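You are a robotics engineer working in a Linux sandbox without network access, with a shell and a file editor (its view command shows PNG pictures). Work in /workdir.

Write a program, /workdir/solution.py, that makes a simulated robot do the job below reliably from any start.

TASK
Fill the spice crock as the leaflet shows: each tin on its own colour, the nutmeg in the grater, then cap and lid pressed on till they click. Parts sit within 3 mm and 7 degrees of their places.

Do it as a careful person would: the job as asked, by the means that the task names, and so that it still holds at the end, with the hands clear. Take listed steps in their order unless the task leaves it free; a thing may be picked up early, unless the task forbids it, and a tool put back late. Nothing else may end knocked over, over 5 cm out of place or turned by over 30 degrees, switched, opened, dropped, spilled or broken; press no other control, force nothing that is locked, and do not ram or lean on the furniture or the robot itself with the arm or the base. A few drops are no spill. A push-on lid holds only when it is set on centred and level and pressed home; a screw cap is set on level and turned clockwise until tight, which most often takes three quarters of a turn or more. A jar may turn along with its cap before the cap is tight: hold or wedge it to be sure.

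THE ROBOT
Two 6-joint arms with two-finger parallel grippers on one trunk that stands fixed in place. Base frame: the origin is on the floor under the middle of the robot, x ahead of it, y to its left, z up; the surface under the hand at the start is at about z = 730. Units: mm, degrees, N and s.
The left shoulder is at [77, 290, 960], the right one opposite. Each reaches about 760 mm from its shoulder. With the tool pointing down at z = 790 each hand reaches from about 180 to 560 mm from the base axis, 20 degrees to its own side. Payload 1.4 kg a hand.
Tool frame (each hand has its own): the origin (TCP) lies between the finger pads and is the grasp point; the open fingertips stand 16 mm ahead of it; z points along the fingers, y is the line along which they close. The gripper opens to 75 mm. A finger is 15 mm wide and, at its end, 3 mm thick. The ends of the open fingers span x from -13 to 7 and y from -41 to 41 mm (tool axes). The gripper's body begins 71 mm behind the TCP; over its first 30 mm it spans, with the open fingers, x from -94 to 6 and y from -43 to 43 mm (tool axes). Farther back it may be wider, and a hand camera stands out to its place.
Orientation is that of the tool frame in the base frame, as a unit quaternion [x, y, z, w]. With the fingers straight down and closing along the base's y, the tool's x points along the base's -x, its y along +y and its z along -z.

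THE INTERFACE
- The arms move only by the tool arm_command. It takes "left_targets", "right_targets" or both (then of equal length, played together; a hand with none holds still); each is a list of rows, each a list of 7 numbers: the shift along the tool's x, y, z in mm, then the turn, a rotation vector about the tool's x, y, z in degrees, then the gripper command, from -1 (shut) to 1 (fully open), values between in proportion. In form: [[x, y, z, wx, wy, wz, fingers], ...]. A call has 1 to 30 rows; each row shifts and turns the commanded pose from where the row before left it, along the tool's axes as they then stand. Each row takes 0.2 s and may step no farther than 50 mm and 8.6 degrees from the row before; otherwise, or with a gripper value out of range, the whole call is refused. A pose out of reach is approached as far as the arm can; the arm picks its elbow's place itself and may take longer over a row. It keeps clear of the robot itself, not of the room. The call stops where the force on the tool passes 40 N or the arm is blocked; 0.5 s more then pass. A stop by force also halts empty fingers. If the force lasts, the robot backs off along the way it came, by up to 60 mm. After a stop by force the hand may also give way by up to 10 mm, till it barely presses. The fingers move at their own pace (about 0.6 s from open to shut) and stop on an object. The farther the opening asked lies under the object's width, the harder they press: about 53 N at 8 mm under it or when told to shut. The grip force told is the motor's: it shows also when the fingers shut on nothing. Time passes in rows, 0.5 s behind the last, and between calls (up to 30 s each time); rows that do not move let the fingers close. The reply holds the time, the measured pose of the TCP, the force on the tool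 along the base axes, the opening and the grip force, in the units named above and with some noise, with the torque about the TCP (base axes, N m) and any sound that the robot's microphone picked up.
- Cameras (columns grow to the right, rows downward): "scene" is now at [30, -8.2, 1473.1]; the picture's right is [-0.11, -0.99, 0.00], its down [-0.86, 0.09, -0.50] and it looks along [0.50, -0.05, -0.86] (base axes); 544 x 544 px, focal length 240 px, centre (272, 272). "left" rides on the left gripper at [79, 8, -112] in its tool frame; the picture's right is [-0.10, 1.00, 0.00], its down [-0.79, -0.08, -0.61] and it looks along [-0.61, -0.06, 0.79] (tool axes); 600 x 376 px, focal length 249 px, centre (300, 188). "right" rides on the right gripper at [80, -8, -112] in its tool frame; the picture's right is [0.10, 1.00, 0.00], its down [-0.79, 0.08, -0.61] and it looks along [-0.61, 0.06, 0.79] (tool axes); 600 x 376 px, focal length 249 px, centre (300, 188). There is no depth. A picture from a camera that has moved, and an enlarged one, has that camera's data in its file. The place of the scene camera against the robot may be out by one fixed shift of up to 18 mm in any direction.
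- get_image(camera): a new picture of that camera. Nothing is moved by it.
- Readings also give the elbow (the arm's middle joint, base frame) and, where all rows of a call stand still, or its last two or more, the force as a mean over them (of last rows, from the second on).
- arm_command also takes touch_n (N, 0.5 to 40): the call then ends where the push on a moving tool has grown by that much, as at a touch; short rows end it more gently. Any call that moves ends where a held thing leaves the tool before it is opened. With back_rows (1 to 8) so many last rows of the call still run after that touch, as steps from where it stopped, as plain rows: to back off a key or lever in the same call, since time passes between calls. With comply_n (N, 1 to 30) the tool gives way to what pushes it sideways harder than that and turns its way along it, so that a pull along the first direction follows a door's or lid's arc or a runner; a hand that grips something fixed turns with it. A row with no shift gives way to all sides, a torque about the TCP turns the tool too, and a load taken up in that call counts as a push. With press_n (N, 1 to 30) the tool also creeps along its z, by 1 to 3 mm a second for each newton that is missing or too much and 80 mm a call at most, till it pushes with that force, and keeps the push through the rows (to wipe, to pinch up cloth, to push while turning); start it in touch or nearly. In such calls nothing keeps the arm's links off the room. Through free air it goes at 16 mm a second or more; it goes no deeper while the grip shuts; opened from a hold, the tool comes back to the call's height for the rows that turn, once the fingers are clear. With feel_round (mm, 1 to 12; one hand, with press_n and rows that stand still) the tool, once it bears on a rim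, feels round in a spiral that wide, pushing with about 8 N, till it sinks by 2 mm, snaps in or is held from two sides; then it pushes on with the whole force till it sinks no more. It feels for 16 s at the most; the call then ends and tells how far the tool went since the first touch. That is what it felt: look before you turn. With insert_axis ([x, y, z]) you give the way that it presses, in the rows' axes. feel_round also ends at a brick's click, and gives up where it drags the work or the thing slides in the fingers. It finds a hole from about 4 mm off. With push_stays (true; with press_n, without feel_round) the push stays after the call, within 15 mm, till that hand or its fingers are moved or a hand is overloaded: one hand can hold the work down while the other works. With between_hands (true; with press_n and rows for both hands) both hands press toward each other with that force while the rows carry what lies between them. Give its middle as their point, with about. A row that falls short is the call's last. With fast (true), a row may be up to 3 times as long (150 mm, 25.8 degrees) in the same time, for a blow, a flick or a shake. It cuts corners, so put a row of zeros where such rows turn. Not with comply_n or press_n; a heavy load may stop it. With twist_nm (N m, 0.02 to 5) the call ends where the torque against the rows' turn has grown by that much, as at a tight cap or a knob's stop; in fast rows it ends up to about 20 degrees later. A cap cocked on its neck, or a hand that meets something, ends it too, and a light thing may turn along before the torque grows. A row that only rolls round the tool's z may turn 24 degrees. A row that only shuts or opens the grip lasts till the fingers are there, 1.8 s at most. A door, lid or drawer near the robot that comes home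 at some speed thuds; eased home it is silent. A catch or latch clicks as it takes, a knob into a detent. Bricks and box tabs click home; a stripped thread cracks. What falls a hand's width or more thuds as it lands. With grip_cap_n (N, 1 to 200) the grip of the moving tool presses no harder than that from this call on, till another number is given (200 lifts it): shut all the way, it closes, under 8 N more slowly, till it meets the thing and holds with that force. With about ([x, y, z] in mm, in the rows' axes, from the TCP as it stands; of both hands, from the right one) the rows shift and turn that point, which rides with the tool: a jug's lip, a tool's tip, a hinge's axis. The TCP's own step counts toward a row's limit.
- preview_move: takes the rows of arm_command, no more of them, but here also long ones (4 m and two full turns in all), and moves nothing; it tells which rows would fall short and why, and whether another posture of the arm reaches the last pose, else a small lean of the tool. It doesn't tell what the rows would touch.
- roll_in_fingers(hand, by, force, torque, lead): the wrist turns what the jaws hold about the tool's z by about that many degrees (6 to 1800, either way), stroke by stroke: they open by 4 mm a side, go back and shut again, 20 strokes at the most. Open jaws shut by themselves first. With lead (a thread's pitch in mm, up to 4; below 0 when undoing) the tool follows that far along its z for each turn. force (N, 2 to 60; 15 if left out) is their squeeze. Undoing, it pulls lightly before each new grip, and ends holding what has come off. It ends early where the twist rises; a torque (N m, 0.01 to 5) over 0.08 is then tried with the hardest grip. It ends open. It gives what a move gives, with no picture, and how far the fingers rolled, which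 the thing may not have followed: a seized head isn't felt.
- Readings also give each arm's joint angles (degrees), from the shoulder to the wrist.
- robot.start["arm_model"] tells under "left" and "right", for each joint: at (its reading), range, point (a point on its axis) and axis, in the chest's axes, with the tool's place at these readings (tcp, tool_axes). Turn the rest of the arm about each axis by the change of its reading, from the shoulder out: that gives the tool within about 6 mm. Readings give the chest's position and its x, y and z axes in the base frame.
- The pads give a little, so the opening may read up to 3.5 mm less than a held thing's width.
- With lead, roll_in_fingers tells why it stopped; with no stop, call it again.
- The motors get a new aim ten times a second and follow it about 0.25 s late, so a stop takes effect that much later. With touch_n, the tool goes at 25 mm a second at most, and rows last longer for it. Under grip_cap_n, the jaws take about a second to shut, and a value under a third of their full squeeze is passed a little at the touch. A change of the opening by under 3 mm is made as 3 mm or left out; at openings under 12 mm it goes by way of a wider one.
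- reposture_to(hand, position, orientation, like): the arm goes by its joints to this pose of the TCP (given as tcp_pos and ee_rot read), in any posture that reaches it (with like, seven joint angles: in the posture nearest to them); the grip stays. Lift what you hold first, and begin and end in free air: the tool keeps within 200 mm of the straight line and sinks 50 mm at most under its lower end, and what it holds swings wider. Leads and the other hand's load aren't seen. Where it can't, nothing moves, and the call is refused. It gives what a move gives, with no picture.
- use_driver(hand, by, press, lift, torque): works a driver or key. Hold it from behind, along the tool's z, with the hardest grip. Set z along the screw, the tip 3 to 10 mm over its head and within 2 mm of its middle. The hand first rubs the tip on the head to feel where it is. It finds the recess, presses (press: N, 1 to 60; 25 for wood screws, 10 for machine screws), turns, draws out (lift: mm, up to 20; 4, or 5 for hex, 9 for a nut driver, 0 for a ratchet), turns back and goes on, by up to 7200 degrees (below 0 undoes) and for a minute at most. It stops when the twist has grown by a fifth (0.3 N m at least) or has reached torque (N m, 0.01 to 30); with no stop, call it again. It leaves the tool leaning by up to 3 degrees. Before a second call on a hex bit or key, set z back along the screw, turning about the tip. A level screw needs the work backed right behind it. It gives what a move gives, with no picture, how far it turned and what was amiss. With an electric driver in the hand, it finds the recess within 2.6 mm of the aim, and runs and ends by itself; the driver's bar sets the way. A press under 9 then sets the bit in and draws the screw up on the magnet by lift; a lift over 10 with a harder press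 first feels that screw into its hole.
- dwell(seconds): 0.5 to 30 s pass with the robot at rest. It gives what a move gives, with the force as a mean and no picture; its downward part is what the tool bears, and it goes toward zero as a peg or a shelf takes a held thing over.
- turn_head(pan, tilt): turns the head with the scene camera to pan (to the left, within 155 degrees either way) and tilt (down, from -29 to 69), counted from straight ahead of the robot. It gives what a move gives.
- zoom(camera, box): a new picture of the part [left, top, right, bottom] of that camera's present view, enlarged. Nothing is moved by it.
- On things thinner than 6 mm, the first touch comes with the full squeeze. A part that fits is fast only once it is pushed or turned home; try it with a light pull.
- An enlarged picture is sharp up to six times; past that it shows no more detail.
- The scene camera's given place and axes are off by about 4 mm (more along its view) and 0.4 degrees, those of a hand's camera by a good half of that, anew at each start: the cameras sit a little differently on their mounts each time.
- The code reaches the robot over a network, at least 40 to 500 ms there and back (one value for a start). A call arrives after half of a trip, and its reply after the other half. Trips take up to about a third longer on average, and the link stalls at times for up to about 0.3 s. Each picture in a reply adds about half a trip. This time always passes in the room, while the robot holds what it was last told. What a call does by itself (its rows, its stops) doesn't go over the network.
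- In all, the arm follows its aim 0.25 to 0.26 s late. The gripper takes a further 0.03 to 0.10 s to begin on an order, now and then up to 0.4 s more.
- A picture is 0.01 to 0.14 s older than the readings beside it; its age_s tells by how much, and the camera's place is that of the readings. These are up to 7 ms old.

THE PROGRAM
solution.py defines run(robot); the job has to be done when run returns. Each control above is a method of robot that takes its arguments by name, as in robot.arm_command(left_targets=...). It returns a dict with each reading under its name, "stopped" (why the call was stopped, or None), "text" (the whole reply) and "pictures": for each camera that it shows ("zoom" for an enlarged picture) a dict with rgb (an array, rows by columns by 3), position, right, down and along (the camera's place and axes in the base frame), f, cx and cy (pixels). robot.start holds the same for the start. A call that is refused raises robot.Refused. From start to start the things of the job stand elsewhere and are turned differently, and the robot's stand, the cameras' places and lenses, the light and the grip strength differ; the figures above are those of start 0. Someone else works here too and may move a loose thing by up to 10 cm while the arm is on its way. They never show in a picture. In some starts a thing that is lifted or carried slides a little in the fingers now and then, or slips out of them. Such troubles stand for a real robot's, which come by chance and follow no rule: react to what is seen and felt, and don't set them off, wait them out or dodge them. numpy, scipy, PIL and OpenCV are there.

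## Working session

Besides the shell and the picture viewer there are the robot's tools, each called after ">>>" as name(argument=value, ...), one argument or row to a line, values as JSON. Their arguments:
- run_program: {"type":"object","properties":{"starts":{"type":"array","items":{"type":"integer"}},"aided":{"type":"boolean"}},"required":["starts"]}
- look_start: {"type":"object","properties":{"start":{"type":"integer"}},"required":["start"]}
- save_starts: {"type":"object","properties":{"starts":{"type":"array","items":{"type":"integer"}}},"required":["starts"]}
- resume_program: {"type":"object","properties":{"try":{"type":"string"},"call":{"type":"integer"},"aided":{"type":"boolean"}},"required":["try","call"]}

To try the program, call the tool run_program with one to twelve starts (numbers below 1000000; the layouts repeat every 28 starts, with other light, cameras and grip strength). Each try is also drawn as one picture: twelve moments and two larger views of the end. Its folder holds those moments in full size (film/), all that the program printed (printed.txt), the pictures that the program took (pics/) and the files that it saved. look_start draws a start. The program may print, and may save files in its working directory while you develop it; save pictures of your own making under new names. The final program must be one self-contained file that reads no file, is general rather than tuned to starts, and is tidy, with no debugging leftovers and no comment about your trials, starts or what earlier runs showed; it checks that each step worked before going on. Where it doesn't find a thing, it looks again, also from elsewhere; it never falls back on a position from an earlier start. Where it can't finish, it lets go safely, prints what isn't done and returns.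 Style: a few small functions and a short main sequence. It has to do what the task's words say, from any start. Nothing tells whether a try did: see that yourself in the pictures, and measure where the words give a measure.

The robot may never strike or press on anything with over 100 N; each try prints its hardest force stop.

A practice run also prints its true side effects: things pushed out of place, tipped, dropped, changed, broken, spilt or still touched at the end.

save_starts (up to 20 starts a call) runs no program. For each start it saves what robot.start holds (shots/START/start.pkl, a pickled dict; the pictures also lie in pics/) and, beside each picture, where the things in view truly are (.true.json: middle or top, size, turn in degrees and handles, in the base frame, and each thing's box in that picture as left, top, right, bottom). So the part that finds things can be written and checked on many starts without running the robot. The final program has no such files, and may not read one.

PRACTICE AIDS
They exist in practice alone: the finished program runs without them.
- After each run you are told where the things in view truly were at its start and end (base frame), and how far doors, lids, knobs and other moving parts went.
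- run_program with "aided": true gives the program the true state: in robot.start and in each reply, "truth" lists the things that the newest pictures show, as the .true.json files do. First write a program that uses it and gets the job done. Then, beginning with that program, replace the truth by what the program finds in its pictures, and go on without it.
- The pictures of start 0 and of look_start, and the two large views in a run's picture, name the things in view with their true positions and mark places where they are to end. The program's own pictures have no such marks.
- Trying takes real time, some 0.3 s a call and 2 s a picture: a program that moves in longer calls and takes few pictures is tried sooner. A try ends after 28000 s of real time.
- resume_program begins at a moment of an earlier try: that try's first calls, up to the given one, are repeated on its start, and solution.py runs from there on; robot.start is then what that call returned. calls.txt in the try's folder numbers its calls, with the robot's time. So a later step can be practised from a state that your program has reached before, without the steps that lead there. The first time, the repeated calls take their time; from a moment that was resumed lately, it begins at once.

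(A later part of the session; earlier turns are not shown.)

```bash
cd /workdir/dev; cat p1_geometry.py p2_vision.py
```

```text
"""Fill the spice crock: grater, nutmeg, cap, eight tins, lid.

Parts are found by fitting edge models to the pictures. The head camera gives rough places; the
hand's own camera guides each grasp and each insertion. A part that cannot go to its seat in one
grasp is set down and taken again. Poses are 4 x 4 matrices; units are mm and degrees.
"""
from contextlib import suppress
from dataclasses import dataclass, field, replace

import cv2
import numpy as np
from numpy.linalg import inv, norm
from scipy.ndimage import maximum_filter1d
from scipy.spatial.transform import Rotation


class Trouble(Exception):
    """A step did not work out."""


# ---------------------------------------------------------------- geometry

def unit(v):
    return v / np.maximum(norm(v, axis=-1, keepdims=True), 1e-9)


def pose(shift=(0, 0, 0), turn=(0, 0, 0)):
    T = np.eye(4)
    T[:3, :3], T[:3, 3] = Rotation.from_rotvec(turn, degrees=True).as_matrix(), shift
    return T


def spin(angle):
    return pose(turn=(0, 0, angle))


def up(height):
    return pose((0, 0, height))


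def apply(T, points):
    return np.asarray(points, float) @ T[:3, :3].T + T[:3, 3]


def turn_of(T):
    return Rotation.from_matrix(T[:3, :3]).as_rotvec(degrees=True)


def nudge(T, change):
    """T shifted by change[:3] and turned by change[3:] about its own origin, in outer axes."""
    return pose(T[:3, 3] + change[:3], change[3:]) @ pose(-T[:3, 3]) @ T


def change_between(A, B):
    return np.r_[B[:3, 3] - A[:3, 3], turn_of(B @ inv(A))]


def swing(a, b):
    """The smallest turn that takes direction a to direction b."""
    axis = np.cross(a, b)
    return unit(axis) * np.degrees(np.arctan2(norm(axis), np.dot(a, b)))


def tilt_of(T):
    return norm(swing(T[:3, 2], (0, 0, 1)))


def likeness(A, B, distance, angle):
    """1 for poses that are the same, falling off to 0 as their places and their z axes part."""
    apart = norm((A - B)[..., :3, 2:], axis=-2) / (np.radians(angle), distance)
    return np.exp(-(apart ** 2).sum(-1))


def lathe(profile, sides=32):
    """The rings of a solid of revolution, from (radius, height) pairs."""
    a = np.linspace(0, 2 * np.pi, sides, endpoint=False)
    return np.array([np.c_[r * np.cos(a), r * np.sin(a), np.full(sides, z)] for r, z in profile])


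def prism(corners, bottom, top):
    middle = np.tile(np.mean(corners, 0), (len(corners), 1))
    levels = (middle, bottom), (corners, bottom), (corners, top), (middle, top)
    return np.array([np.c_[xy, np.full(len(xy), z)] for xy, z in levels])


def wedge(nose, nose_half, radius, half):
    a = np.linspace(-1, 1, 7) * np.arcsin(half / radius)
    return np.r_[[(nose, -nose_half)], radius * np.c_[np.cos(a), np.sin(a)], [(nose, nose_half)]]


class Shape:
    """A surface spanned over stacks of rings, with points strung along its edges."""

    def __init__(self, *stacks, spacing=2.0):
        self.stacks, triangles, edges = stacks, [], []
        for rings in stacks:
            a, d = rings[:-1], rings[1:]
            b, c = np.roll(a, -1, 1), np.roll(d, -1, 1)
            n = unit(np.cross(c - a, d - b))
            triangles += [np.stack(t, -2).reshape(-1, 3, 3) for t in ((a, b, c), (a, c, d))]
            both_ways = (a, d, n, np.roll(n, 1, 1)), (a[1:], b[1:], n[1:], n[:-1])
            edges += [np.stack(e, -2).reshape(-1, 4, 3) for e in both_ways]
        self.triangles, self.corners = np.concatenate(triangles), np.concatenate([s.reshape(-1, 3) for s in stacks])
        start, end, n1, n2 = np.concatenate(edges).transpose(1, 0, 2)
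        length = norm(end - start, axis=1) / spacing
        count = np.ceil(length - 0.05).astype(int)
        i = np.repeat(np.arange(len(count)), count)
        share = (np.arange(len(i)) - (np.cumsum(count) - count)[i] + 0.5) / count[i]
        self.points, self.along = start[i] + (end - start)[i] * share[:, None], unit(end - start)[i]
        self.normals, self.weight = np.stack([n1[i], n2[i]]), length[i] / count[i]
        self.sharp = (n1 * n2).sum(1)[i] < 0.9

    def edges_facing(self, eye):
        one, other = ((eye - self.points) * self.normals).sum(2) > 0
        return np.flatnonzero((one != other) | (one & self.sharp))


# ---------------------------------------------------------------- the things

FLOOR, KNOB_RADIUS = 6.1, 55.5
BOARD_HALF, BOARD_THICK = np.array([105, 470]), 12
BOARD = Shape(prism(BOARD_HALF * [(1, -1), (1, 1), (-1, 1), (-1, -1)], -BOARD_THICK, 0), spacing=8)
DIVIDER = np.array([[(x, y, z) for y, z in ((1.4, 20), (0, 25.4), (-1.4, 20))] for x in (20.5, 85.2)])
CROCK = Shape(
    lathe([(0, 0), (93.9, 0), (93.9, 12), (94, 12), (94, 17.6), (93.9, 17.6), (93.9, 25.6),
           (89.8, 32.2), (85.2, 32.1), (85.2, FLOOR)], 64),
    lathe([(20.7, FLOOR), (20.7, 25.4), (16.3, 25.1), (16.3, FLOOR)]),
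    *[apply(spin(a + 22.5), DIVIDER) for a in range(0, 360, 45)],
    *[apply(spin(a), prism(wedge(30, 7.1, 82.1, 26.8), FLOOR, FLOOR + 0.1)[1:]) for a in range(0, 360, 45)],
    spacing=3)
CROCK_SCREENS = np.concatenate([
    apply(spin(a + 22.5), [[(20, 0, FLOOR), (85, 0, FLOOR), (85, 0, 24)], [(20, 0, FLOOR), (85, 0, 24), (20, 0, 24)]])[:, ::way]
    for a in range(0, 360, 45) for way in (1, -1)])
CROCK.triangles = np.r_[CROCK.triangles, CROCK_SCREENS]


@dataclass(frozen=True, eq=False)
class Kind:
    """A sort of part. Its origin is under its axis; the fingers close across that axis."""
    shape: Shape
    width: float      # across the place where it is gripped
    tips: tuple       # heights of the fingertips on it, the best first
    seat: float       # height of its underside in the filled crock
    clear: float      # height of its underside while it is lined up
    mouth: float      # height of its underside just before it goes in
    within: float = 1.2  # how well it has to be lined up
    sure: float = 0.38   # the least share of its edges that a hand's camera must see
    clicks: bool = False
    leans: tuple = (-21, -14, -7, 0, 7, 14, 20, 26, 32, 38, 44, 48)  # of the fingers against the axis


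TIN_OUTLINE = wedge(21.25, 6.5, 84, 30.15) - (KNOB_RADIUS, 0)
TIN = Kind(Shape(prism(TIN_OUTLINE, 0, 28.25), prism(TIN_OUTLINE, 21.6, 23),  # its body and its gold stripe
                 lathe([(7, 28.25), (7.1, 40.3), (5, 43.4), (0, 43.4)], 20)),
           width=14, tips=(30.5,), seat=FLOOR + 1, clear=61, mouth=38, within=1.8,
           leans=(-48, -42, -32, *Kind.leans, 54, 70, 85))
GRATER = Kind(Shape(lathe([(0, 0), (14, 0), (15.5, 1.5), (15.5, 39.6), (14.6, 41.3), (12.4, 41.3), (12.4, 15)]),
                    spacing=1.5),
              width=31, tips=(25,), seat=FLOOR + 0.5, clear=42, mouth=30, leans=(-130, -115, -90, -65, *TIN.leans, 115, 130))
NUTMEG = Kind(Shape(lathe([(10 * np.sin(a), 10 - 10 * np.cos(a)) for a in np.linspace(0, np.pi, 17)]), spacing=1),
              width=20, tips=(1.5,), seat=10, clear=60, mouth=48, within=2.5, sure=0.6)
CAP = Kind(Shape(lathe([(0, 0), (19, 0), (19, 12.2), (17.7, 14.1), (0, 14.1)]), spacing=1.5),
           width=38, tips=(1.5, 4.5), seat=38, clear=58, mouth=51, clicks=True, leans=(*Kind.leans, 54, 60, 66))
LID = Kind(Shape(lathe([(0, 0), (95, 0), (94.6, 32.2), (93.4, 33.6), (0, 33.6)], 64),
                 lathe([(10.7, 33.6), (10.7, 56.6), (15.6, 56.6), (15.6, 63), (13, 65.5), (0, 67)]), spacing=3),
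           width=31, tips=(48,), seat=26, clear=64, mouth=42, clicks=True)
TINS = "turmeric", "bay", "ginger", "paprika", "cloves", "juniper", "mace", "sumac"  # clockwise round the crock
KINDS = {"grater": GRATER, "nutmeg": NUTMEG, "cap": CAP, **dict.fromkeys(TINS, TIN), "lid": LID}


@dataclass
class Scene:
    """What is known of the work: poses of the board, the crock and the loose parts."""
    board: np.ndarray = None
    crock: np.ndarray = None
    bays: dict = field(default_factory=dict)
    loose: dict = field(default_factory=dict)
    seated: list = field(default_factory=list)
    placed: str = None  # the part that was let go over its seat but has not been seen in it yet
    mistaken: list = field(default_factory=list)  # (name, pose) of sightings that a closer look did not bear out

    @property
    def floor(self):
        return self.board[2, 3]

    @property
    def todo(self):
        return [name for name in KINDS if name not in self.seated]

    def seat(self, name):
        """The part's final pose in the crock's frame."""
        place = up(KINDS[name].seat)
        return spin(self.bays[name]) @ pose((KNOB_RADIUS, 0, 0)) @ place if name in TINS else place

    def put_in(self, name):
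        self.placed, self.loose[name] = name, self.crock @ self.seat(name)

    def confirm(self):
        self.seated.append(self.placed)
        self.loose.pop(self.placed, None)
        self.placed = None

    def filled_crock(self):
        parts = [apply(self.seat(name), stack) for name in {*self.seated, self.placed} - {"nutmeg", None}
                 for stack in KINDS[name].shape.stacks]
        shape = Shape(*CROCK.stacks, *parts, spacing=3)
        shape.triangles = np.r_[shape.triangles, CROCK_SCREENS]
        return shape

    def solids(self, but=None):
        """(shape, pose) of everything that stands on the board or the table."""
        things = [(KINDS[name].shape, T) for name, T in self.loose.items() if name != but]
        return things + [(CROCK, self.crock)] + [
            (KINDS[name].shape, self.crock @ self.seat(name)) for name in self.seated if name != but]


# ---------------------------------------------------------------- fitting shapes to pictures

def camera_pose(picture):
    axes = np.c_[picture["right"], picture["down"], picture["along"]]
    return pose(picture["position"], Rotation.from_matrix(axes).as_rotvec(degrees=True))


def enlarge(robot, camera, lens, eye, points, margin):
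    """A picture of the points and a margin about them, from a camera whose pose is eye."""
    local = apply(inv(eye), points)
    spots = np.concatenate([(local[:, :2] + m) / np.maximum(local[:, 2:], 40) for m in (-margin, margin)])
    size = np.array(lens["rgb"].shape[1::-1])
    spots = np.clip(spots * lens["f"] + (lens["cx"], lens["cy"]), 0, size)
    half = size * max(1 / 12, (np.ptp(spots, axis=0) / size / 2).max())
    middle = np.clip((spots.min(0) + spots.max(0)) / 2, half, size - half)
    return robot.zoom(camera=camera, box=[round(v) for v in (*(middle - half), *(middle + half))])["pictures"]["zoom"]


class View:
    """A picture with its camera's pose, and the things that may hide others in it."""

    def __init__(self, picture, camera, screens=()):
        self.rgb, self.f, self.camera, self.screens = picture["rgb"], picture["f"], camera, list(screens)
        self.centre, self.size = np.array([picture["cx"], picture["cy"]]) - 0.5, np.array(self.rgb.shape[1::-1])
        self.colours = 0.75 * np.log((self.rgb + np.float32(15)) / (np.float32(335) - self.rgb))  # highlights undone
        light = cv2.GaussianBlur(np.log(self.rgb.astype(np.float32) + 30), (0, 0), 0.8)
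        self.slopes, self.maps = (cv2.Sobel(light, -1, 1, 0) / 8, cv2.Sobel(light, -1, 0, 1) / 8), None

    @property
    def eye(self):
        return self.camera[:3, 3]

    def project(self, points):
        """Pixels and depths of points."""
        local = (points - self.eye) @ self.camera[:3, :3]
        depth = np.maximum(local[..., 2], 1.0)
        return local[..., :2] / depth[..., None] * self.f + self.centre, depth

    def ray(self, pixel):
        return unit(self.camera[:3, :3] @ np.r_[(pixel - self.centre) / self.f, 1])

    def at_height(self, pixel, z):
        ray = self.ray(pixel)
        return self.eye + ray * (z - self.eye[2]) / ray[2]

    def outline(self, points):
        """The pixels within the hull of the points."""
        hull = cv2.convexHull(np.clip(self.project(points)[0], -1e4, 1e4).round().astype(np.int32))
        return cv2.fillConvexPoly(np.zeros(self.size[::-1], np.uint8), hull, 1) > 0

    def sees(self, points, solids):
        """Which points are in the picture and not behind one of the solids."""
        pixels = self.project(points)[0]
        inside = ((pixels > 2) & (pixels < self.size - 3)).all(1)
        triangles = np.concatenate([apply(T, shape.triangles) for shape, T in solids + self.screens])
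        spots = self.project(triangles)[0]
        near = ((spots.max(1) >= pixels.min(0)) & (spots.min(1) <= pixels.max(0))).all(1)
        a, b, c = triangles[near].transpose(1, 0, 2)
        normal, out = np.cross(b - a, c - a), self.eye - a
        height = (normal * out).sum(1)
        planes = np.stack([-normal, np.cross(c - a, out), np.cross(out, b - a)])[:, height > 1e-6]
        rays = points[inside] - self.eye
        whole, u, v = planes.astype(np.float32) @ unit(rays).astype(np.float32).T
        before = height[height > 1e-6, None] < whole * (norm(rays, axis=1) - 0.7)
        inside[inside] = ~((u >= 0) & (v >= 0) & (u + v <= whole) & before).any(0)
        return inside

    def edges(self, shape, T):
        """Visible edge points: pixels, normals, weights, and how a change of pose moves them."""
        i = shape.edges_facing(apply(inv(T), self.eye))
        i = i[self.sees(apply(T, shape.points[i]), [(shape, T)])]
        points = apply(T, shape.points[i])
        pixels, depth = self.project(points)
        along = unit(self.project(points + 0.1 * shape.along[i] @ T[:3, :3].T)[0] - pixels)
        normals = along[:, ::-1] * (-1, 1)
        pull = np.c_[normals * self.f, ((self.centre - pixels) * normals).sum(1)] @ self.camera[:3, :3].T
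        pull /= depth[:, None]
        _, cell, crowd = np.unique(pixels // 3 @ (1, 1000), return_inverse=True, return_counts=True)
        return pixels, normals, shape.weight[i] / crowd[cell], np.c_[pull, np.radians(np.cross(points - T[:3, 3], pull))]

    def steps(self, pixels, normals, span):
        """Offsets and strengths of the picture's edges along each normal."""
        offsets = np.arange(-span - 1.0, span + 2)
        grid = (pixels[:, None] + offsets[:, None] * normals[:, None]).astype(np.float32)
        gx, gy = (cv2.remap(slope, grid, None, cv2.INTER_LINEAR) for slope in self.slopes)
        across, strength = edge_strength(gx, gy, normals[:, :1, None], normals[:, 1:, None])
        before, here, after = across[:, :-2], across[:, 1:-1], across[:, 2:]
        fine = np.clip((after - before) / np.maximum(2 * (2 * here - before - after), 1e-9), -0.5, 0.5)
        return offsets[1:-1] + fine, strength[:, 1:-1] * ((here > before) & (here >= after))


def edge_strength(gx, gy, nx, ny):
    across = norm(gx * nx + gy * ny, axis=-1)
    clean = np.maximum(across - 1.5 * norm(gx * ny - gy * nx, axis=-1), 0)
    return across, clean / (clean + 0.03)


def fit(view, shape, start, doubt, spans=(8, 4, 3), T=None):
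    """The pose that lays the shape's edges on the picture's, and the share of them that match.

    doubt: how far the pose may be from start: across and up (mm), in tilt and in turn (degrees).
    T: where to begin, if not at start.
    """
    T, prior = start if T is None else T, np.diag(1 / np.repeat(doubt, (2, 1, 2, 1)) ** 2)
    for span in spans:
        pixels, normals, weight, pull = view.edges(shape, T)
        if len(pixels) < 10:
            return T, 0.0
        offsets, strength = view.steps(pixels, normals, span + 2)
        change, strayed = np.zeros(6), change_between(start, T)
        for blur in np.geomspace(span / 2, max(span / 5, 0.8), 5):
            match = strength * np.exp(-0.5 * ((offsets - (pull @ change)[:, None]) / blur) ** 2)
            trust = weight / (match.sum(1) + 0.15) / (2 * blur) ** 2
            change = np.linalg.solve(pull.T * (trust * match.sum(1)) @ pull + prior,
                                     pull.T @ (trust * (match * offsets).sum(1)) - prior @ strayed)
        T = nudge(T, change)
    return T, np.average(match.max(1), weights=weight)


def slide(view, shape, T, reach):
    """The best few places for the shape within reach (mm) across the picture, with their scores."""
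    pad, step = 160, 2
    if view.maps is None:
        angles = np.arange(8, dtype=np.float32) * np.float32(np.pi / 8)
        maps = [cv2.GaussianBlur(edge_strength(*view.slopes, np.cos(a), np.sin(a))[1], (0, 0), 1.5) for a in angles]
        view.maps = np.pad(maps, ((0, 0), (pad, pad), (pad, pad)))
    pixels, normals, weight, _ = view.edges(shape, T)
    if len(pixels) < 10:
        return [(T, 0.0)]
    origin, depth = view.project(T[:3, 3])
    r = int(min(reach * view.f / depth, pad - 1))
    ways = np.round(np.arctan2(normals[:, 1], normals[:, 0]) * 8 / np.pi).astype(int) % 8
    votes = sum(w * view.maps[way, y - r:y + r + 1:step, x - r:x + r + 1:step]
                for way, (x, y), w in zip(ways, np.round(pixels).astype(int) + pad, weight.astype(np.float32)))
    rows, columns = np.nonzero(votes == cv2.dilate(votes, np.ones((5, 5))))
    found = []
    for i in np.argsort(-votes[rows, columns])[:3]:
        place = view.eye + view.ray(origin + (columns[i] * step - r, rows[i] * step - r)) * norm(T[:3, 3] - view.eye)
        found.append((pose(place - T[:3, 3]) @ T, votes[rows[i], columns[i]] / weight.sum()))
    return found


def fits(view, shape, guesses, reach, doubt):
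    """Several scored fits from rough poses."""
    slid = sorted((found for T in guesses for found in slide(view, shape, T, reach)), key=lambda found: -found[1])
    return [fit(view, shape, T, doubt, spans) for T, _ in slid[:3] for spans in ((8, 4, 3), (20, 9, 4, 3))]


def search(view, shape, guesses, reach, doubt):
    return best(fits(view, shape, guesses, reach, doubt))


def locate(view, shape, start, reach, doubt):
    """The best fit near a pose: search, then jolt the fit for as long as that improves it."""
    found = search(view, shape, around(start, view, (0, -reach / 2, reach / 2)), reach, doubt)
    size = np.ptp(shape.corners[:, 0])
    depth, angle = norm(start[:3, 3] - view.eye) * min(4 / size, 0.06), min(800 / size, 12)
    for _ in range(4):
        T, score = found
        jolts = around(T, view, (-depth, depth)) + around(T, view, (0,), (-angle, angle)) + tipped(T, angle)
        usual = pose(T[:3, 3], turn_of(start))
        found = best([found] + [fit(view, shape, usual, doubt, (10, 4, 3), P) for P in jolts])
        if found[1] < score + 0.02:
            break
    return found


def tipped(T, angle):
    return [nudge(T, np.r_[0, 0, 0, x, y, 0] * angle) for x, y in ((1, 0), (-1, 0), (0, 1), (0, -1))]


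def around(T, view, depths=(0,), angles=(0,)):
    """T moved away from the camera and turned about its own axis."""
    away = unit(T[:3, 3] - view.eye)
    return [pose(away * depth) @ T @ spin(angle) for depth in depths for angle in angles]


def best(findings):
    return max(findings, key=lambda found: found[1])
```

```bash
cd /workdir/dev; cat p3_arm.py p4_plan.py
```

```text
# ---------------------------------------------------------------- the arms

UPPER_ARM, FOREARM, WRIST, FOREARM_BEND = 264.0, 252.2, 74.0, 13.8
TOOL_TO_WRIST = np.array([-44, 0, -166.3])
DOWN = pose(turn=(0, 180, 0))
FINGER = (15, -7, 3), (-23, -30.5, 9), (-47, -72, 20), (-60, -94, 27)  # z, back edge, thickness
FINGER_FRONT = 6
JOINT_RANGE = (-140, -20, 5, -9, -84, -115), (160, 170, 170, 160, 84, 115)
SLACK = np.array([0.7, 1.6, 1.6, 2.6, 2.0, 2.4])  # joint travel that takes up friction and play
STIFFNESS = np.array([400, 400, 300, 25, 16, 20])  # N m per radian


def joints(side, T):
    """Joint angles for tool poses (azimuth, shoulder, elbow, wrist, lean, roll), and the stretch."""
    x, y, z = (T[..., :3, i] for i in range(3))
    wrist = T[..., :3, 3] + T[..., :3, :3] @ TOOL_TO_WRIST - (60, 300 * side, 960)
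    out = unit(wrist * (1, 1, 0))
    across = np.cross((0, 0, 1), out)
    pitch = np.arctan2((z * out).sum(-1), -z[..., 2])
    r, h = (wrist * out).sum(-1) - 20 - WRIST * np.sin(pitch), wrist[..., 2] + WRIST * np.cos(pitch)
    stretch = np.hypot(r, h)
    d = np.clip(stretch, 50, 512)
    shoulder = np.arctan2(h, r) + np.arccos((d ** 2 + UPPER_ARM ** 2 - FOREARM ** 2) / (2 * d * UPPER_ARM))
    elbow = np.arccos((d ** 2 - UPPER_ARM ** 2 - FOREARM ** 2) / (2 * UPPER_ARM * FOREARM))
    angles = (np.arctan2(out[..., 1], out[..., 0]), shoulder, elbow, pitch - shoulder + elbow,
              np.arcsin((z * across).sum(-1)), np.arctan2((x * across).sum(-1), (y * across).sum(-1)))
    return np.degrees(np.stack(angles, -1)), stretch


def tool_pose(side, angles):
    azimuth, shoulder, elbow, wrist, lean, roll = angles
    pitch = wrist + shoulder - elbow
    T = pose((60, 300 * side, 960)) @ spin(azimuth) @ pose((20, 0, 0), (0, -shoulder, 0))
    T = T @ pose((UPPER_ARM, 0, 0), (0, elbow, 0)) @ pose((FOREARM, 0, 0), (0, shoulder - elbow - pitch, 0))
    return T @ pose((0, 0, -WRIST), (lean, 0, 0)) @ DOWN @ spin(roll) @ pose(-TOOL_TO_WRIST)


def fingers(opening, margin=0.0, profile=FINGER):
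    """Both fingers' shape in the tool frame."""
    inner, front = opening / 2 - margin, FINGER_FRONT + margin
    stacks = []
    for way in (1, -1):
        rings = [[(x, way * y, z + margin) for x, y in ((front, inner), (front, inner + thick + 2 * margin),
                  (back - margin, inner + thick + 2 * margin), (back - margin, inner))][::way]
                 for z, back, thick in profile[::-1]]
        stacks.append(np.array(rings + [[np.mean(rings[-1], 0)] * 4]))
    return Shape(*stacks)


class Arm:
    """One arm. Its readings are mapped to the head camera's frame by offset and twist."""

    def __init__(self, robot, name, side):
        self.robot, self.name, self.side, self.reply = robot, name, side, robot.start
        self.offset, self.twist, self.opening, self.parked = np.eye(4), np.eye(4), 75.0, False
        self.lens = robot.start["pictures"][name]
        self.held, self.heard, self.goal, self.shunned = None, [], self.tool, []
        self.mount = self.given_mount = inv(self.reading) @ camera_pose(self.lens)

    @property
    def reading(self):
        turn = Rotation.from_quat(self.reply[self.name + "_ee_rot"]).as_rotvec(degrees=True)
        return pose(self.reply[self.name + "_tcp_pos"], turn)

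    @property
    def tool(self):
        return self.offset @ self.reading @ self.twist

    @property
    def part(self):
        return self.tool @ self.held

    @property
    def width(self):
        return self.reply[self.name + "_width"]

    @property
    def force(self):
        return np.array(self.reply.get(self.name + "_mean force", self.reply[self.name + "_force"]))

    def as_read(self, T):
        return inv(self.offset) @ T @ inv(self.twist)

    def follow(self, path, rest=0, **options):
        """Pass through closely spaced poses (as read), then stand still for some rows; tells whether it got through."""
        steps = [inv(a) @ b for a, b in zip([self.reading] + path, path)] + [np.eye(4)] * rest
        rows = [[float(v) for v in (*step[:3, 3], *turn_of(step), self.opening / 37.5 - 1)] for step in steps]
        for first in range(0, len(rows), 30):
            self.reply = self.robot.arm_command(**{self.name + "_targets": rows[first:first + 30]}, **options)
            self.heard += self.reply.get("heard", "").split(", ")
            if self.reply["stopped"] or first + 30 < len(path) and norm((self.reading - path[first + 29])[:3, 3]) > 40:
                return False
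        return True

    def line(self, start, end, step):
        change = change_between(start, end)
        count = int(max(norm(change[:3]) / step, norm(change[3:]) / 6)) + 1
        return [nudge(start, change * k / count) for k in range(1, count + 1)]

    def arc(self, start, end, step):
        """Poses from start to end, with the joints turning evenly."""
        a, b = joints(self.side, np.array([start, end]))[0]
        path = [start] + [tool_pose(self.side, q) for q in np.linspace(a, b, int(abs(b - a).max() / 5) + 2)[1:]]
        return [T for one, two in zip(path, path[1:]) for T in self.line(one, two, step)]

    def go(self, path, T, within):
        """Follow a path (as read) that should end near T."""
        self.goal, self.parked = T, False
        if not self.follow(path, rest=1) or norm((self.tool - T)[:3, 3]) > within:
            raise Trouble(self.reply["stopped"] or f"the {self.name} arm falls short")

    def shift(self, T, step):
        """Go straight to T; tells whether nothing stopped the hand."""
        return self.follow(self.line(self.reading, self.as_read(T), step), rest=1)

    def reach(self, T):
        """Go straight to T, and make up for what friction leaves undone."""
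        self.shift(up(6) @ T, step=8)
        for _ in range(3):
            self.go(self.line(self.reading, self.as_read(T), 4), T, within=12)
            if norm((self.tool - T)[:3, 3]) < 1.8:
                break

    def travel(self, T, height):
        """Go to T by way of the given height."""
        start, end = self.reading, self.as_read(T)
        high = [up(max(height - self.offset[2, 3] - P[2, 3], 0)) @ P for P in (start, end)]
        high = [tool_pose(self.side, np.clip(joints(self.side, P)[0], *JOINT_RANGE)) for P in high]
        self.go(self.arc(start, high[0], 25) + self.arc(*high, 48) + self.arc(high[1], end, 25), T, within=40)

    def approach(self, T):
        """Come down to T with all joints moving as they will on the way further down."""
        end = self.as_read(T)
        here, below = joints(self.side, np.array([end, up(-25) @ end]))[0]
        start = tool_pose(self.side, here - SLACK * np.where(below - here > -0.15, 1, -1))
        start = up(max(end[2, 3] + 6 - start[2, 3], 0)) @ start
        self.go(self.line(self.reading, start, 20) + self.line(start, end, 6), T, within=20)

    def press(self, force, rows, **options):
        """Creep straight down till the hand bears with this force."""
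        down = [float(-v) for v in self.tool[2, :3]]
        return self.follow([], rest=rows, press_n=force, insert_axis=down, **options)

    def bend(self, change):
        """Change the joints' aims by these angles."""
        end = tool_pose(self.side, joints(self.side, self.reading)[0] + change)
        return self.follow(self.line(self.reading, end, 4), rest=3)

    def press_home(self):
        """Bear down ever harder, with no push to the side, till a click is heard; then let up."""
        start, bent = self.tool, np.zeros(6)
        for force in (8, 14, 20, 25, 29, 33, 34):
            if "snap" in self.heard or norm((self.tool - start)[:2, 3]) > 8:
                break
            angles = joints(self.side, self.reading)[0]
            levers = [(tool_pose(self.side, angles + 0.1 * joint) - self.reading)[:3, 3] for joint in np.eye(6)]
            torques = np.array(levers) / np.radians(100) @ np.clip((0, 0, force) - self.force, -7, 7)
            bent -= np.degrees(torques / STIFFNESS)
            if not self.bend(-np.degrees(torques / STIFFNESS)):
                return
        self.bend(-bent)

    def set_fingers(self, opening, **options):
        self.opening = opening
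        self.follow([], rest=3, **options)

    def look(self, shape, T, margin, screens=()):
        """An enlarged view, from this hand, of where the shape should be."""
        picture = enlarge(self.robot, self.name, self.lens, self.tool @ self.mount, apply(T, shape.corners), margin)
        read = camera_pose(picture) @ inv(self.given_mount)
        self.reply = {**self.reply, self.name + "_tcp_pos": read[:3, 3],
                      self.name + "_ee_rot": Rotation.from_matrix(read[:3, :3]).as_quat()}
        return View(picture, self.tool @ self.mount, [(fingers(self.width, 1.5), self.tool), *screens])


# ---------------------------------------------------------------- choosing grasps and ways

HEADINGS = np.arange(0, 360, 11.25)
PAD, FINGER_ENDS = np.array([-1.5, 0, 10]), [(6.5, 0, 16), (-6.5, 0, 16)]
PLAY = 10  # between each open finger and the part
REGRASP = 4.0  # the effort that it takes to set a part down and pick it up again
HAND = np.array([(x, y, z) for x in range(-94, 7, 20) for y in (-43, -15, 15, 43) for z in (-71, -101)]
                + [(x, y, z) for x, z in ((105, -102), (68, -128), (120, -122), (60, -150)) for y in (-32, -10, 10, 32)])
TRUNK_FRONT, TRUNK_TOP = 185, 900


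class Relief:
    """A map of the heights of everything but one part."""

    def __init__(self, scene, but, margin=3):
        self.top = np.full((450, 900), scene.floor - BOARD_THICK, np.float32)
        self.top[:TRUNK_FRONT // 2] = TRUNK_TOP
        faces = np.concatenate([apply(T, shape.triangles) for shape, T in [(BOARD, scene.board), *scene.solids(but)]])
        heights, outlines = faces[..., 2].max(1), np.stack(self.cells(faces)[::-1], -1)
        for i in np.argsort(heights):
            cv2.fillConvexPoly(self.top, outlines[i], heights[i])
        self.top = cv2.dilate(self.top, np.ones((margin, margin)))

    @staticmethod
    def cells(points):
        return tuple(np.clip((points[..., i] + low) / 2, 0, high).astype(np.int32)
                     for i, low, high in ((0, 0, 449), (1, 900, 899)))

    def under(self, points):
        return self.top[self.cells(points)]

    def gaps(self, tools, points):
        """How high these points of the tool are over what is under them, at each of these poses."""
        spots = np.einsum("nij,pj->npi", tools[:, :3, :3], points, optimize=True) + tools[:, None, :3, 3]
        return spots[..., 2] - self.under(spots)


def grasps(kind):
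    """Tool poses in the part's frame, by heading and lean."""
    leaning = [pose(turn=(0, -lean, 0)) @ DOWN @ pose(-PAD) for lean in kind.leans]
    leaning = [up(tips - apply(T, FINGER_ENDS)[:, 2].min()) @ T for tips in kind.tips for T in leaning]
    return np.array([spin(heading) for heading in HEADINGS])[:, None] @ np.array(leaning)


def strain(arm, tools):
    """How near the arm comes to its limits at and over these tool poses; infinite beyond them."""
    angles, stretch = joints(arm.side, arm.as_read(np.array([tools, up(50) @ tools])))
    azimuth, _, elbow, wrist, lean, roll = np.moveaxis(angles, -1, 0)
    cost = (np.maximum(stretch - 455, 0) / 32) ** 2 + (roll / 100) ** 6 + (lean / 55) ** 4
    cost += (np.maximum(10 - wrist, 0) / 8) ** 2 + (np.maximum(abs(roll) - 100, 0) / 6) ** 2
    able = (stretch < 508) & (elbow < 135) & (wrist > -7) & (wrist < 150) & (abs(roll) < 110) & (abs(lean) < 72)
    return np.where(able & (azimuth * arm.side > -68), cost, np.inf).max(0)


def effort(arms, relief, kind, places, play):
    """How hard it is to hold a part at these places, by place, arm, heading and lean."""
    hand = np.r_[HAND, fingers(kind.width + 2 * play).points[::9], fingers(kind.width + play).corners]
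    wanted, choices = np.clip(2 + 0.15 * (16 - hand[:, 2]), 0, 18), grasps(kind)

    def cost_of(arm, tools):
        cost = strain(arm, tools) + 80 * (1 + tools[..., 2, 2]) ** 3 + 30 * tools[..., 2, 1] ** 2
        cost += np.repeat(np.subtract(kind.tips, kind.tips[0]), len(kind.leans)) / 6
        cost += 3 * sum(likeness(tools, T, 50, 25) for T in arm.shunned)
        able = np.isfinite(cost)
        gaps = relief.gaps(tools[able], hand)
        cost[able] += np.where(gaps.min(1) < 0, np.inf, 3 * (np.maximum(1 - gaps / wanted, 0) ** 2).max(1))
        return cost

    return np.array([[cost_of(arm, place @ choices) for arm in arms] for place in places])


def rests(scene, relief, name):
    """Free places to set the part down, as pairs: its pose when let go, and at rest."""
    kind, T = KINDS[name], scene.loose[name]
    turns = [spin(a) for a in HEADINGS[::2]]
    attitudes = [(turn, turn) for turn in (turns if kind is TIN else turns[:1])]
    if tilt_of(T) > 60:
        lying = pose(turn=turn_of(T))
        lying = pose(-apply(lying, kind.shape.corners).mean(0) * (1, 1, 0)) @ lying
        attitudes += [(turn @ lying,) * 2 for turn in turns]
    elif tilt_of(T) > 10 and kind is CAP:
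        attitudes += [(turn @ pose(turn=(0, 20, 0)), turn) for turn in turns]
    attitudes = [[up(-apply(P, kind.shape.corners)[:, 2].min()) @ P for P in pair] for pair in attitudes]
    room = norm(kind.shape.corners[:, :2], axis=1).max() + 10
    disc = lathe([(r, 0) for r in np.linspace(0, room, 6)]).reshape(-1, 3)
    spots = apply(scene.board, [(x, y, 0 if abs(x) < BOARD_HALF[0] else -BOARD_THICK)
                                for x in (-165, -50, 40) for y in range(-420, 421, 60)])
    return [pose(spot) @ np.array(pair) for spot in spots for pair in attitudes
            if abs(relief.under(spot + disc) - spot[2]).max() < 2]


def plan(arms, scene, name):
    """The arm and the grasp for the part's next move, the place where it ends, and whether that is its seat."""
    if name not in scene.loose:
        raise Trouble(f"the {name} is not to be seen")
    kind, relief = KINDS[name], Relief(scene, but=name)

    def spun(costs):
        """A round part may be taken at one heading and put down at another."""
        return costs if kind is TIN else costs.min(2, keepdims=True)

    seat = scene.crock @ (up(kind.mouth) if kind is NUTMEG else scene.seat(name))
    places, onward = np.array([[seat, seat]]), np.zeros(1)
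    pick, puts = effort(arms, relief, kind, [scene.loose[name]], PLAY)[0], 1.5 * effort(arms, relief, kind, [seat], PLAY / 2)
    if (pick + spun(puts)[0]).min() > REGRASP + 1 and (free := rests(scene, relief, name)):
        places, onward = np.r_[places, free], np.r_[0, np.full(len(free), np.inf)]
        picks = effort(arms, relief, kind, places[1:, 1], PLAY)
        puts = np.r_[puts, effort(arms, relief, kind, places[1:, 0], PLAY) if kind is CAP else picks]
        for _ in range(3):
            holding = (spun(puts) + onward[:, None, None, None]).min(0)
            onward[1:] = REGRASP + (picks + holding).min((1, 2, 3))
    total = pick + spun(puts) + onward[:, None, None, None]
    if not np.isfinite(total.min()):
        scene.mistaken.append((name, scene.loose[name]))
        raise Trouble(f"no grasp takes the {name} to its seat")
    place, arm, heading, lean = np.unravel_index(total.argmin(), total.shape)
    turn = 0 if kind is TIN else HEADINGS[puts[place, arm, :, lean].argmin()] - HEADINGS[heading]
    return arms[arm], grasps(kind)[heading, lean], places[place] @ spin(turn), place == 0


def low_way(arm, scene, name, end):
    """Tool poses that carry the held part to the end, round or just over what is in the way."""
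    relief, share = Relief(scene, but=name, margin=15), np.linspace(0, 1, 41)
    points = np.r_[HAND, fingers(arm.width).corners, apply(arm.held, KINDS[name].shape.points[::3])]
    angles = np.linspace(*joints(arm.side, arm.as_read(np.array([arm.tool, end])))[0], len(share))
    direct = np.array([arm.offset @ tool_pose(arm.side, q) @ arm.twist for q in angles])
    ways = []
    for bulge in (0, 50, 100, 150, 200):
        way = direct.copy()
        way[:, 0, 3] -= bulge * np.sin(np.pi * share) ** 0.7
        way[:, 2, 3] = maximum_filter1d(way[:, 2, 3] + 18 - relief.gaps(way, points).min(1), 7)
        if not bulge or np.isfinite(strain(arm, way[5:-5])).all():
            ways.append((way, -way[:, 2, 3].mean() - 0.06 * bulge))
    return list(best(ways)[0])
```

```bash
cd /workdir/dev; cat p5_survey.py
```

```text
# ---------------------------------------------------------------- finding things with the head camera

TABLE = 730
COLOURS = {  # log red, green and blue, against the board's grey
    "lid": (0.04, -0.18, -0.35), "turmeric": (0.97, 0.83, -0.26), "bay": (-0.4, 0.21, -0.37),
    "paprika": (0.65, -0.51, -0.55), "juniper": (-0.7, -0.3, 0.31), "sumac": (-0.09, -0.49, 0.24),
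    "mace": (0.88, 0.08, -0.57), "ginger": (1.0, 1.0, 0.95), "cloves": (0.06, -0.23, -0.46),
    "cap": (1.0, 0.9, 0), "grater": (0, 0, 0), "nutmeg": (-0.25, -0.5, -0.82)}
SHINY = {"cap": 2.0, "grater": 5.0}  # how many times more their colour varies


class Head:
    """The scene camera, turned to the table."""

    def __init__(self, robot, pan, tilt):
        robot.turn_head(pan=pan, tilt=tilt)
        self.robot, self.lens = robot, robot.get_image(camera="scene")["pictures"]["scene"]

    def look(self, place, radius):
        ring = place + lathe([(radius, 0)])[0]
        picture = enlarge(self.robot, "scene", self.lens, camera_pose(self.lens), ring, 0)
        return View(picture, camera_pose(picture))


def difference(colours, other):
    """The squared difference of log colours, in which hue counts for more than brightness."""
    brighter = (colours - other).mean(-1, keepdims=True)
    return ((colours - other - brighter) ** 2).sum(-1) + (brighter[..., 0] / 2.5) ** 2


def colour_at(view, points):
    pixels = view.project(points)[0].astype(int)
    x, y = np.clip(pixels, 0, view.size - 1).T
    return np.median(view.colours[y, x], 0)


def find_bays(view, crock):
    """The angle of each tin's bay, by the colours on the empty crock's floor."""
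    patch = np.mgrid[40:60:2, -6:7:2, FLOOR + 1:FLOOR + 2].reshape(3, -1).T
    patches = [apply(crock @ spin(-45 * i), patch) for i in range(8)]
    seen = np.array([colour_at(view, points[view.sees(points, [(CROCK, crock)])]) for points in patches])
    known = np.array([COLOURS[name] for name in TINS])
    misfits = [difference(0.6 * (known - known.mean(0)), np.roll(seen - seen.mean(0), -i, 0)).sum() for i in range(8)]
    return {name: -45 * (np.argmin(misfits) + i) for i, name in enumerate(TINS)}


def find_work(robot, scene):
    """Turn the head till it sees the empty crock; find its bays and the board under it. Returns the head."""
    level = pose((480, 0, TABLE + BOARD_THICK))
    guesses = [pose((0, y, 0)) @ level @ spin(a) for y in (-150, 0, 150) for a in range(0, 45, 9)]
    for pan, tilt in ((0, 58), (8, 52), (-8, 64)):
        head = Head(robot, pan, tilt)
        wide = head.look(level[:3, 3], 620)
        crock = search(wide, CROCK, guesses, 150, (30, 10, 0.4, 20))[0]
        close = head.look(crock[:3, 3], 130)
        crock, score = locate(close, CROCK, crock, 30, (20, 20, 0.4, 20))
        if score > 0.45:
            break
    else:
        raise Trouble("the crock is not to be seen")
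    guesses = [pose(crock[:3, 3], (0, 0, a)) for a in range(-8, 9, 2)]
    board = search(wide, BOARD, guesses, 130, (30, 5, 0.05, 5))[0]
    board = pose(wide.at_height(wide.project(board[:3, 3])[0], crock[2, 3]), turn_of(board))
    scene.board, scene.crock = fit(wide, BOARD, board, (30, 0.1, 0.02, 5))[0], crock
    scene.bays = find_bays(close, crock)
    return head


def find_crock(head, scene):
    """See where on the board the crock stands now, unless something hides it."""
    filled, crock = scene.filled_crock(), scene.crock
    for radius, reach in ((240, 110), (130, 10)):
        view = head.look(crock[:3, 3], radius)
        crock = search(view, filled, around(crock, view, (0,), (0, -8, 8)), reach, (20, 4, 0.1, 8))[0]
        crock = pose(view.at_height(view.project(crock[:3, 3])[0], scene.floor) - crock[:3, 3]) @ crock
        crock, score = fit(view, filled, crock, (5, 0.1, 0.1, 5))
    if score > 0.3:
        scene.crock = crock
    return view


def attitudes(kind, slopes):
    """The ways that a part can stand, lean down one of the slopes or lie, each with the doubt about its tilt."""
    turns = [spin(a) for a in range(0, 360, 15)]
    upright = turns if kind is TIN else turns[:1]
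    ways = [(upright, 1.5)]
    for downhill in slopes if kind is not NUTMEG else ():
        angles = {LID: (6, 16), CAP: (22, 34)}.get(kind, (19, 35))
        ways.append(([pose(turn=np.cross((0, 0, a), downhill)) @ turn for turn in upright for a in angles], 8))
    sides = [pose(turn=(0, 90, 0))] if kind in (TIN, GRATER) else []
    sides += [pose(turn=(90 * way, 0, 0)) @ spin(22.5 * way) for way in (1, -1) if kind is TIN]
    return ways + [([turn @ side for turn in turns], 4) for side in sides]


def settle(view, relief, shape, T):
    """T moved along the line of sight till the shape rests on what is under it."""
    away = unit(T[:3, 3] - view.eye)
    for _ in range(3):
        points = apply(T, shape.points)
        T = pose(away * (relief.under(points) - points[:, 2]).max() / away[2] * 0.8) @ T
    return T


def recognise(view, relief, kind, pixel):
    """Scored poses for a part that shows about this pixel."""
    corners = kind.shape.corners
    middle, radius = (corners.min(0) + corners.max(0)) / 2, np.ptp(corners[:, 0]) / 2
    place = view.at_height(pixel, relief.top.min() + middle[2] + 6)
    place = view.at_height(pixel, relief.under(place) + middle[2])
    ring = lathe([(radius + 10, 0)])[0]
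    heights = relief.under(place + ring)
    slopes = [(heights.mean() - heights) @ ring] if np.ptp(heights) < 20 else ring[::6]
    for turns, tilt in attitudes(kind, unit(np.array(slopes)) if np.ptp(heights) > 4 else ()):
        guesses = [settle(view, relief, kind.shape, pose(place) @ turn @ pose(-middle)) for turn in turns]
        for T, score in fits(view, kind.shape, guesses, 14 + 0.5 * radius, (10, 4, tilt, 10)):
            yield T, score - 0.005 * tilt


def mouth_first(view, T):
    """The lying grater's pose, turned end for end if its holes show at what was taken for the mouth."""
    height, (x, y, _) = GRATER.shape.corners[:, 2].max(), apply(inv(T), view.eye)
    side = lathe([(GRATER.width / 2, z) for z in np.linspace(4, height - 4, 67)], 160)[:, :40]
    pixels = view.project(apply(T @ spin(np.degrees(np.arctan2(y, x)) - 45), side))[0]
    light = cv2.remap(view.colours, pixels.astype(np.float32), None, cv2.INTER_LINEAR).mean(2)
    holes = cv2.morphologyEx(light, cv2.MORPH_BLACKHAT, np.ones((7, 1))).mean(1)
    wrong = tilt_of(T) > 45 and holes[-22:-5].mean() > 1.2 * holes[5:22].mean()
    return T @ pose((0, 0, height), (180, 0, 0)) if wrong else T


def blur(image, width):
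    return cv2.GaussianBlur(image.astype(np.float32), (0, 0), width)


class Tile:
    """A view of a part of the table, with what stands out from the table and the board."""

    def __init__(self, view, scene):
        self.view, self.scale = view, view.f / norm(view.eye - view.at_height(view.size / 2, TABLE))
        rim = apply(scene.board, BOARD.points[BOARD.points[:, 2] == 0] * np.r_[1 - 12 / BOARD_HALF, 0])
        front = apply(scene.board, np.mgrid[-250:-120:10, -600:600:10, -12:-11].reshape(3, -1).T)
        grey, wood = (colour_at(view, points[view.sees(points, [(CROCK, scene.crock)])]) for points in (rim, front))
        board = view.outline(apply(scene.board, BOARD.corners))
        self.colours = view.colours - grey
        self.odd = 1 - np.exp(-difference(view.colours, np.where(board[..., None], grey, wood)) / 0.2 ** 2)
        self.free = view.outline(apply(scene.board, [(x, y, 0) for x in (-290, 190) for y in (-600, 600)]))
        self.free &= blur((self.odd > 0.7) & ~board, 50 * self.scale) < 0.4
        seams = np.zeros(view.size[::-1], np.uint8)
        seams[tuple(view.edges(BOARD, scene.board)[0].round().astype(int).T[::-1])] = 1
        self.sharp = (norm(view.slopes, axis=(0, 3)) > 0.12) & (cv2.dilate(seams, np.ones((7, 9))) == 0)
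        self.bare = None

    def leave_out(self, solids):
        """Do not look where these things show."""
        outlines = [self.view.outline(apply(T, shape.corners)) for shape, T in solids]
        self.bare = blur(sum(outlines, np.zeros(self.free.shape)), 2) < 0.05

    def like(self, name, where=...):
        """How much these pixels look like the part."""
        apart = difference(self.colours[where], COLOURS[name])
        return self.odd[where] * np.exp(-apart / (0.3 * SHINY.get(name, 1)) ** 2)

    def candidates(self, name):
        """The pixels that look most like the part, with their strengths."""
        size = np.ptp(KINDS[name].shape.corners[:, 0]) * self.scale
        outlined = np.minimum(blur(self.sharp & self.bare, size / 2) * size / 4, 1)
        blobs = blur(self.like(name) * self.bare, size / 4) * outlined * self.free
        peaks = np.argwhere((blobs == cv2.dilate(blobs, np.ones((int(size / 2),) * 2))) & (blobs > 0.05))
        return [(blobs[y, x], self, np.array([x, y])) for y, x in peaks]

    def agreement(self, name, T):
        """How well the colours within the part's outline suit it."""
        kind, view = KINDS[name], self.view
        points = apply(T, kind.shape.corners)
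        heart, core, near, far = (view.outline(points.mean(0) + (points - points.mean(0)) * k) for k in (0.6, 0.9, 1.2, 1.7))
        if not core.any() or abs(view.project(points)[0] / view.size - 0.5).max() > 0.5:
            return 0
        likes = {other: self.like(other, core).mean() + 1e-6 for other in (TINS if kind is TIN else [name])}
        suits = min(1, 0.4 + likes[name]) * likes[name] / max(likes.values()) * self.bare[view.outline(points)].mean()
        if kind is NUTMEG:
            alone, even = 1 - self.like(name, far & ~near).mean(), 1.9 - 3 * self.colours[heart].mean(1).std()
            return suits * alone * np.clip(even, 0.3, 1)
        if kind not in (TIN, GRATER):
            return suits
        top = self.colours[view.outline(apply(T, lathe([(6, 42), (6, 38 if kind is TIN else 42)]).reshape(-1, 3)))]
        if unit(view.eye - T[:3, 3]) @ T[:3, 2] < (-0.3 if kind is TIN else 0.1) or not len(top):
            return 0.85 * suits
        brass_knob, dark_mouth = 0.7 + 0.6 * np.percentile(top[:, 1], 97), 0.5 - 0.6 * top.mean()
        return suits * np.clip(brass_knob if kind is TIN else dark_mouth, 0.5, 1.1)


def tiles_of(head, scene, more_views=()):
    views = [head.look(apply(scene.board, (-40, y, 0)), 290) for y in (-330, 0, 330)]
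    return [Tile(view, scene) for view in (*views, *more_views)]


def find(tiles, scene, name, last=None, on_top=False):
    """The likeliest pose of a loose part, beside or on top of the other things, and its score."""
    kind, findings = KINDS[name], [(None, 0.0)]
    relief = Relief(scene if on_top else replace(scene, loose={}), but=name, margin=1)

    def rated(tile, T, score):
        T = settle(tile.view, relief, kind.shape, mouth_first(tile.view, T) if kind is GRATER else T)
        trust = np.prod([1 - 0.5 * likeness(T, P, 25, 40) for other, P in scene.mistaken if other == name])
        return T, score * tile.agreement(name, T) * trust

    for tile in tiles:
        tile.leave_out([] if on_top else scene.solids(but=name))
    if last is not None:
        findings += [rated(tile, *fit(tile.view, kind.shape, last, (10, 4, 2, 10))) for tile in tiles]
    spots = sorted((spot for tile in tiles for spot in tile.candidates(name)), key=lambda spot: -spot[0])
    for _, tile, pixel in spots[:8 if kind in (TIN, LID) else 24]:
        if best(findings)[1] < 0.55:
            findings += [rated(tile, *found) for found in recognise(tile.view, relief, kind, pixel)]
    return best(findings)


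def seek(tiles, head, scene, name, last=None):
    """Look for a part on the table and, if in doubt, on the crock and the other parts."""
    found = find(tiles, scene, name, last)
    if found[1] < (0.42 if name == scene.todo[0] else 0.2):
        tiles = [tiles[0], Tile(head.look(scene.crock[:3, 3], 170), scene), *tiles[2:]]
        T, score = find(tiles, scene, name, last, on_top=True)
        found = best([found, (T, 0.75 * score)])
    return found


def survey(tiles, head, scene):
    """Find all the loose parts anew; returns their scores."""
    last, scene.loose, scores = scene.loose, {}, {}
    for name in sorted(scene.todo, key=list(COLOURS).index):
        T, scores[name] = seek(tiles, head, scene, name, last.get(name))
        if scores[name] > 0.12:
            scene.loose[name] = T
    return scores
```

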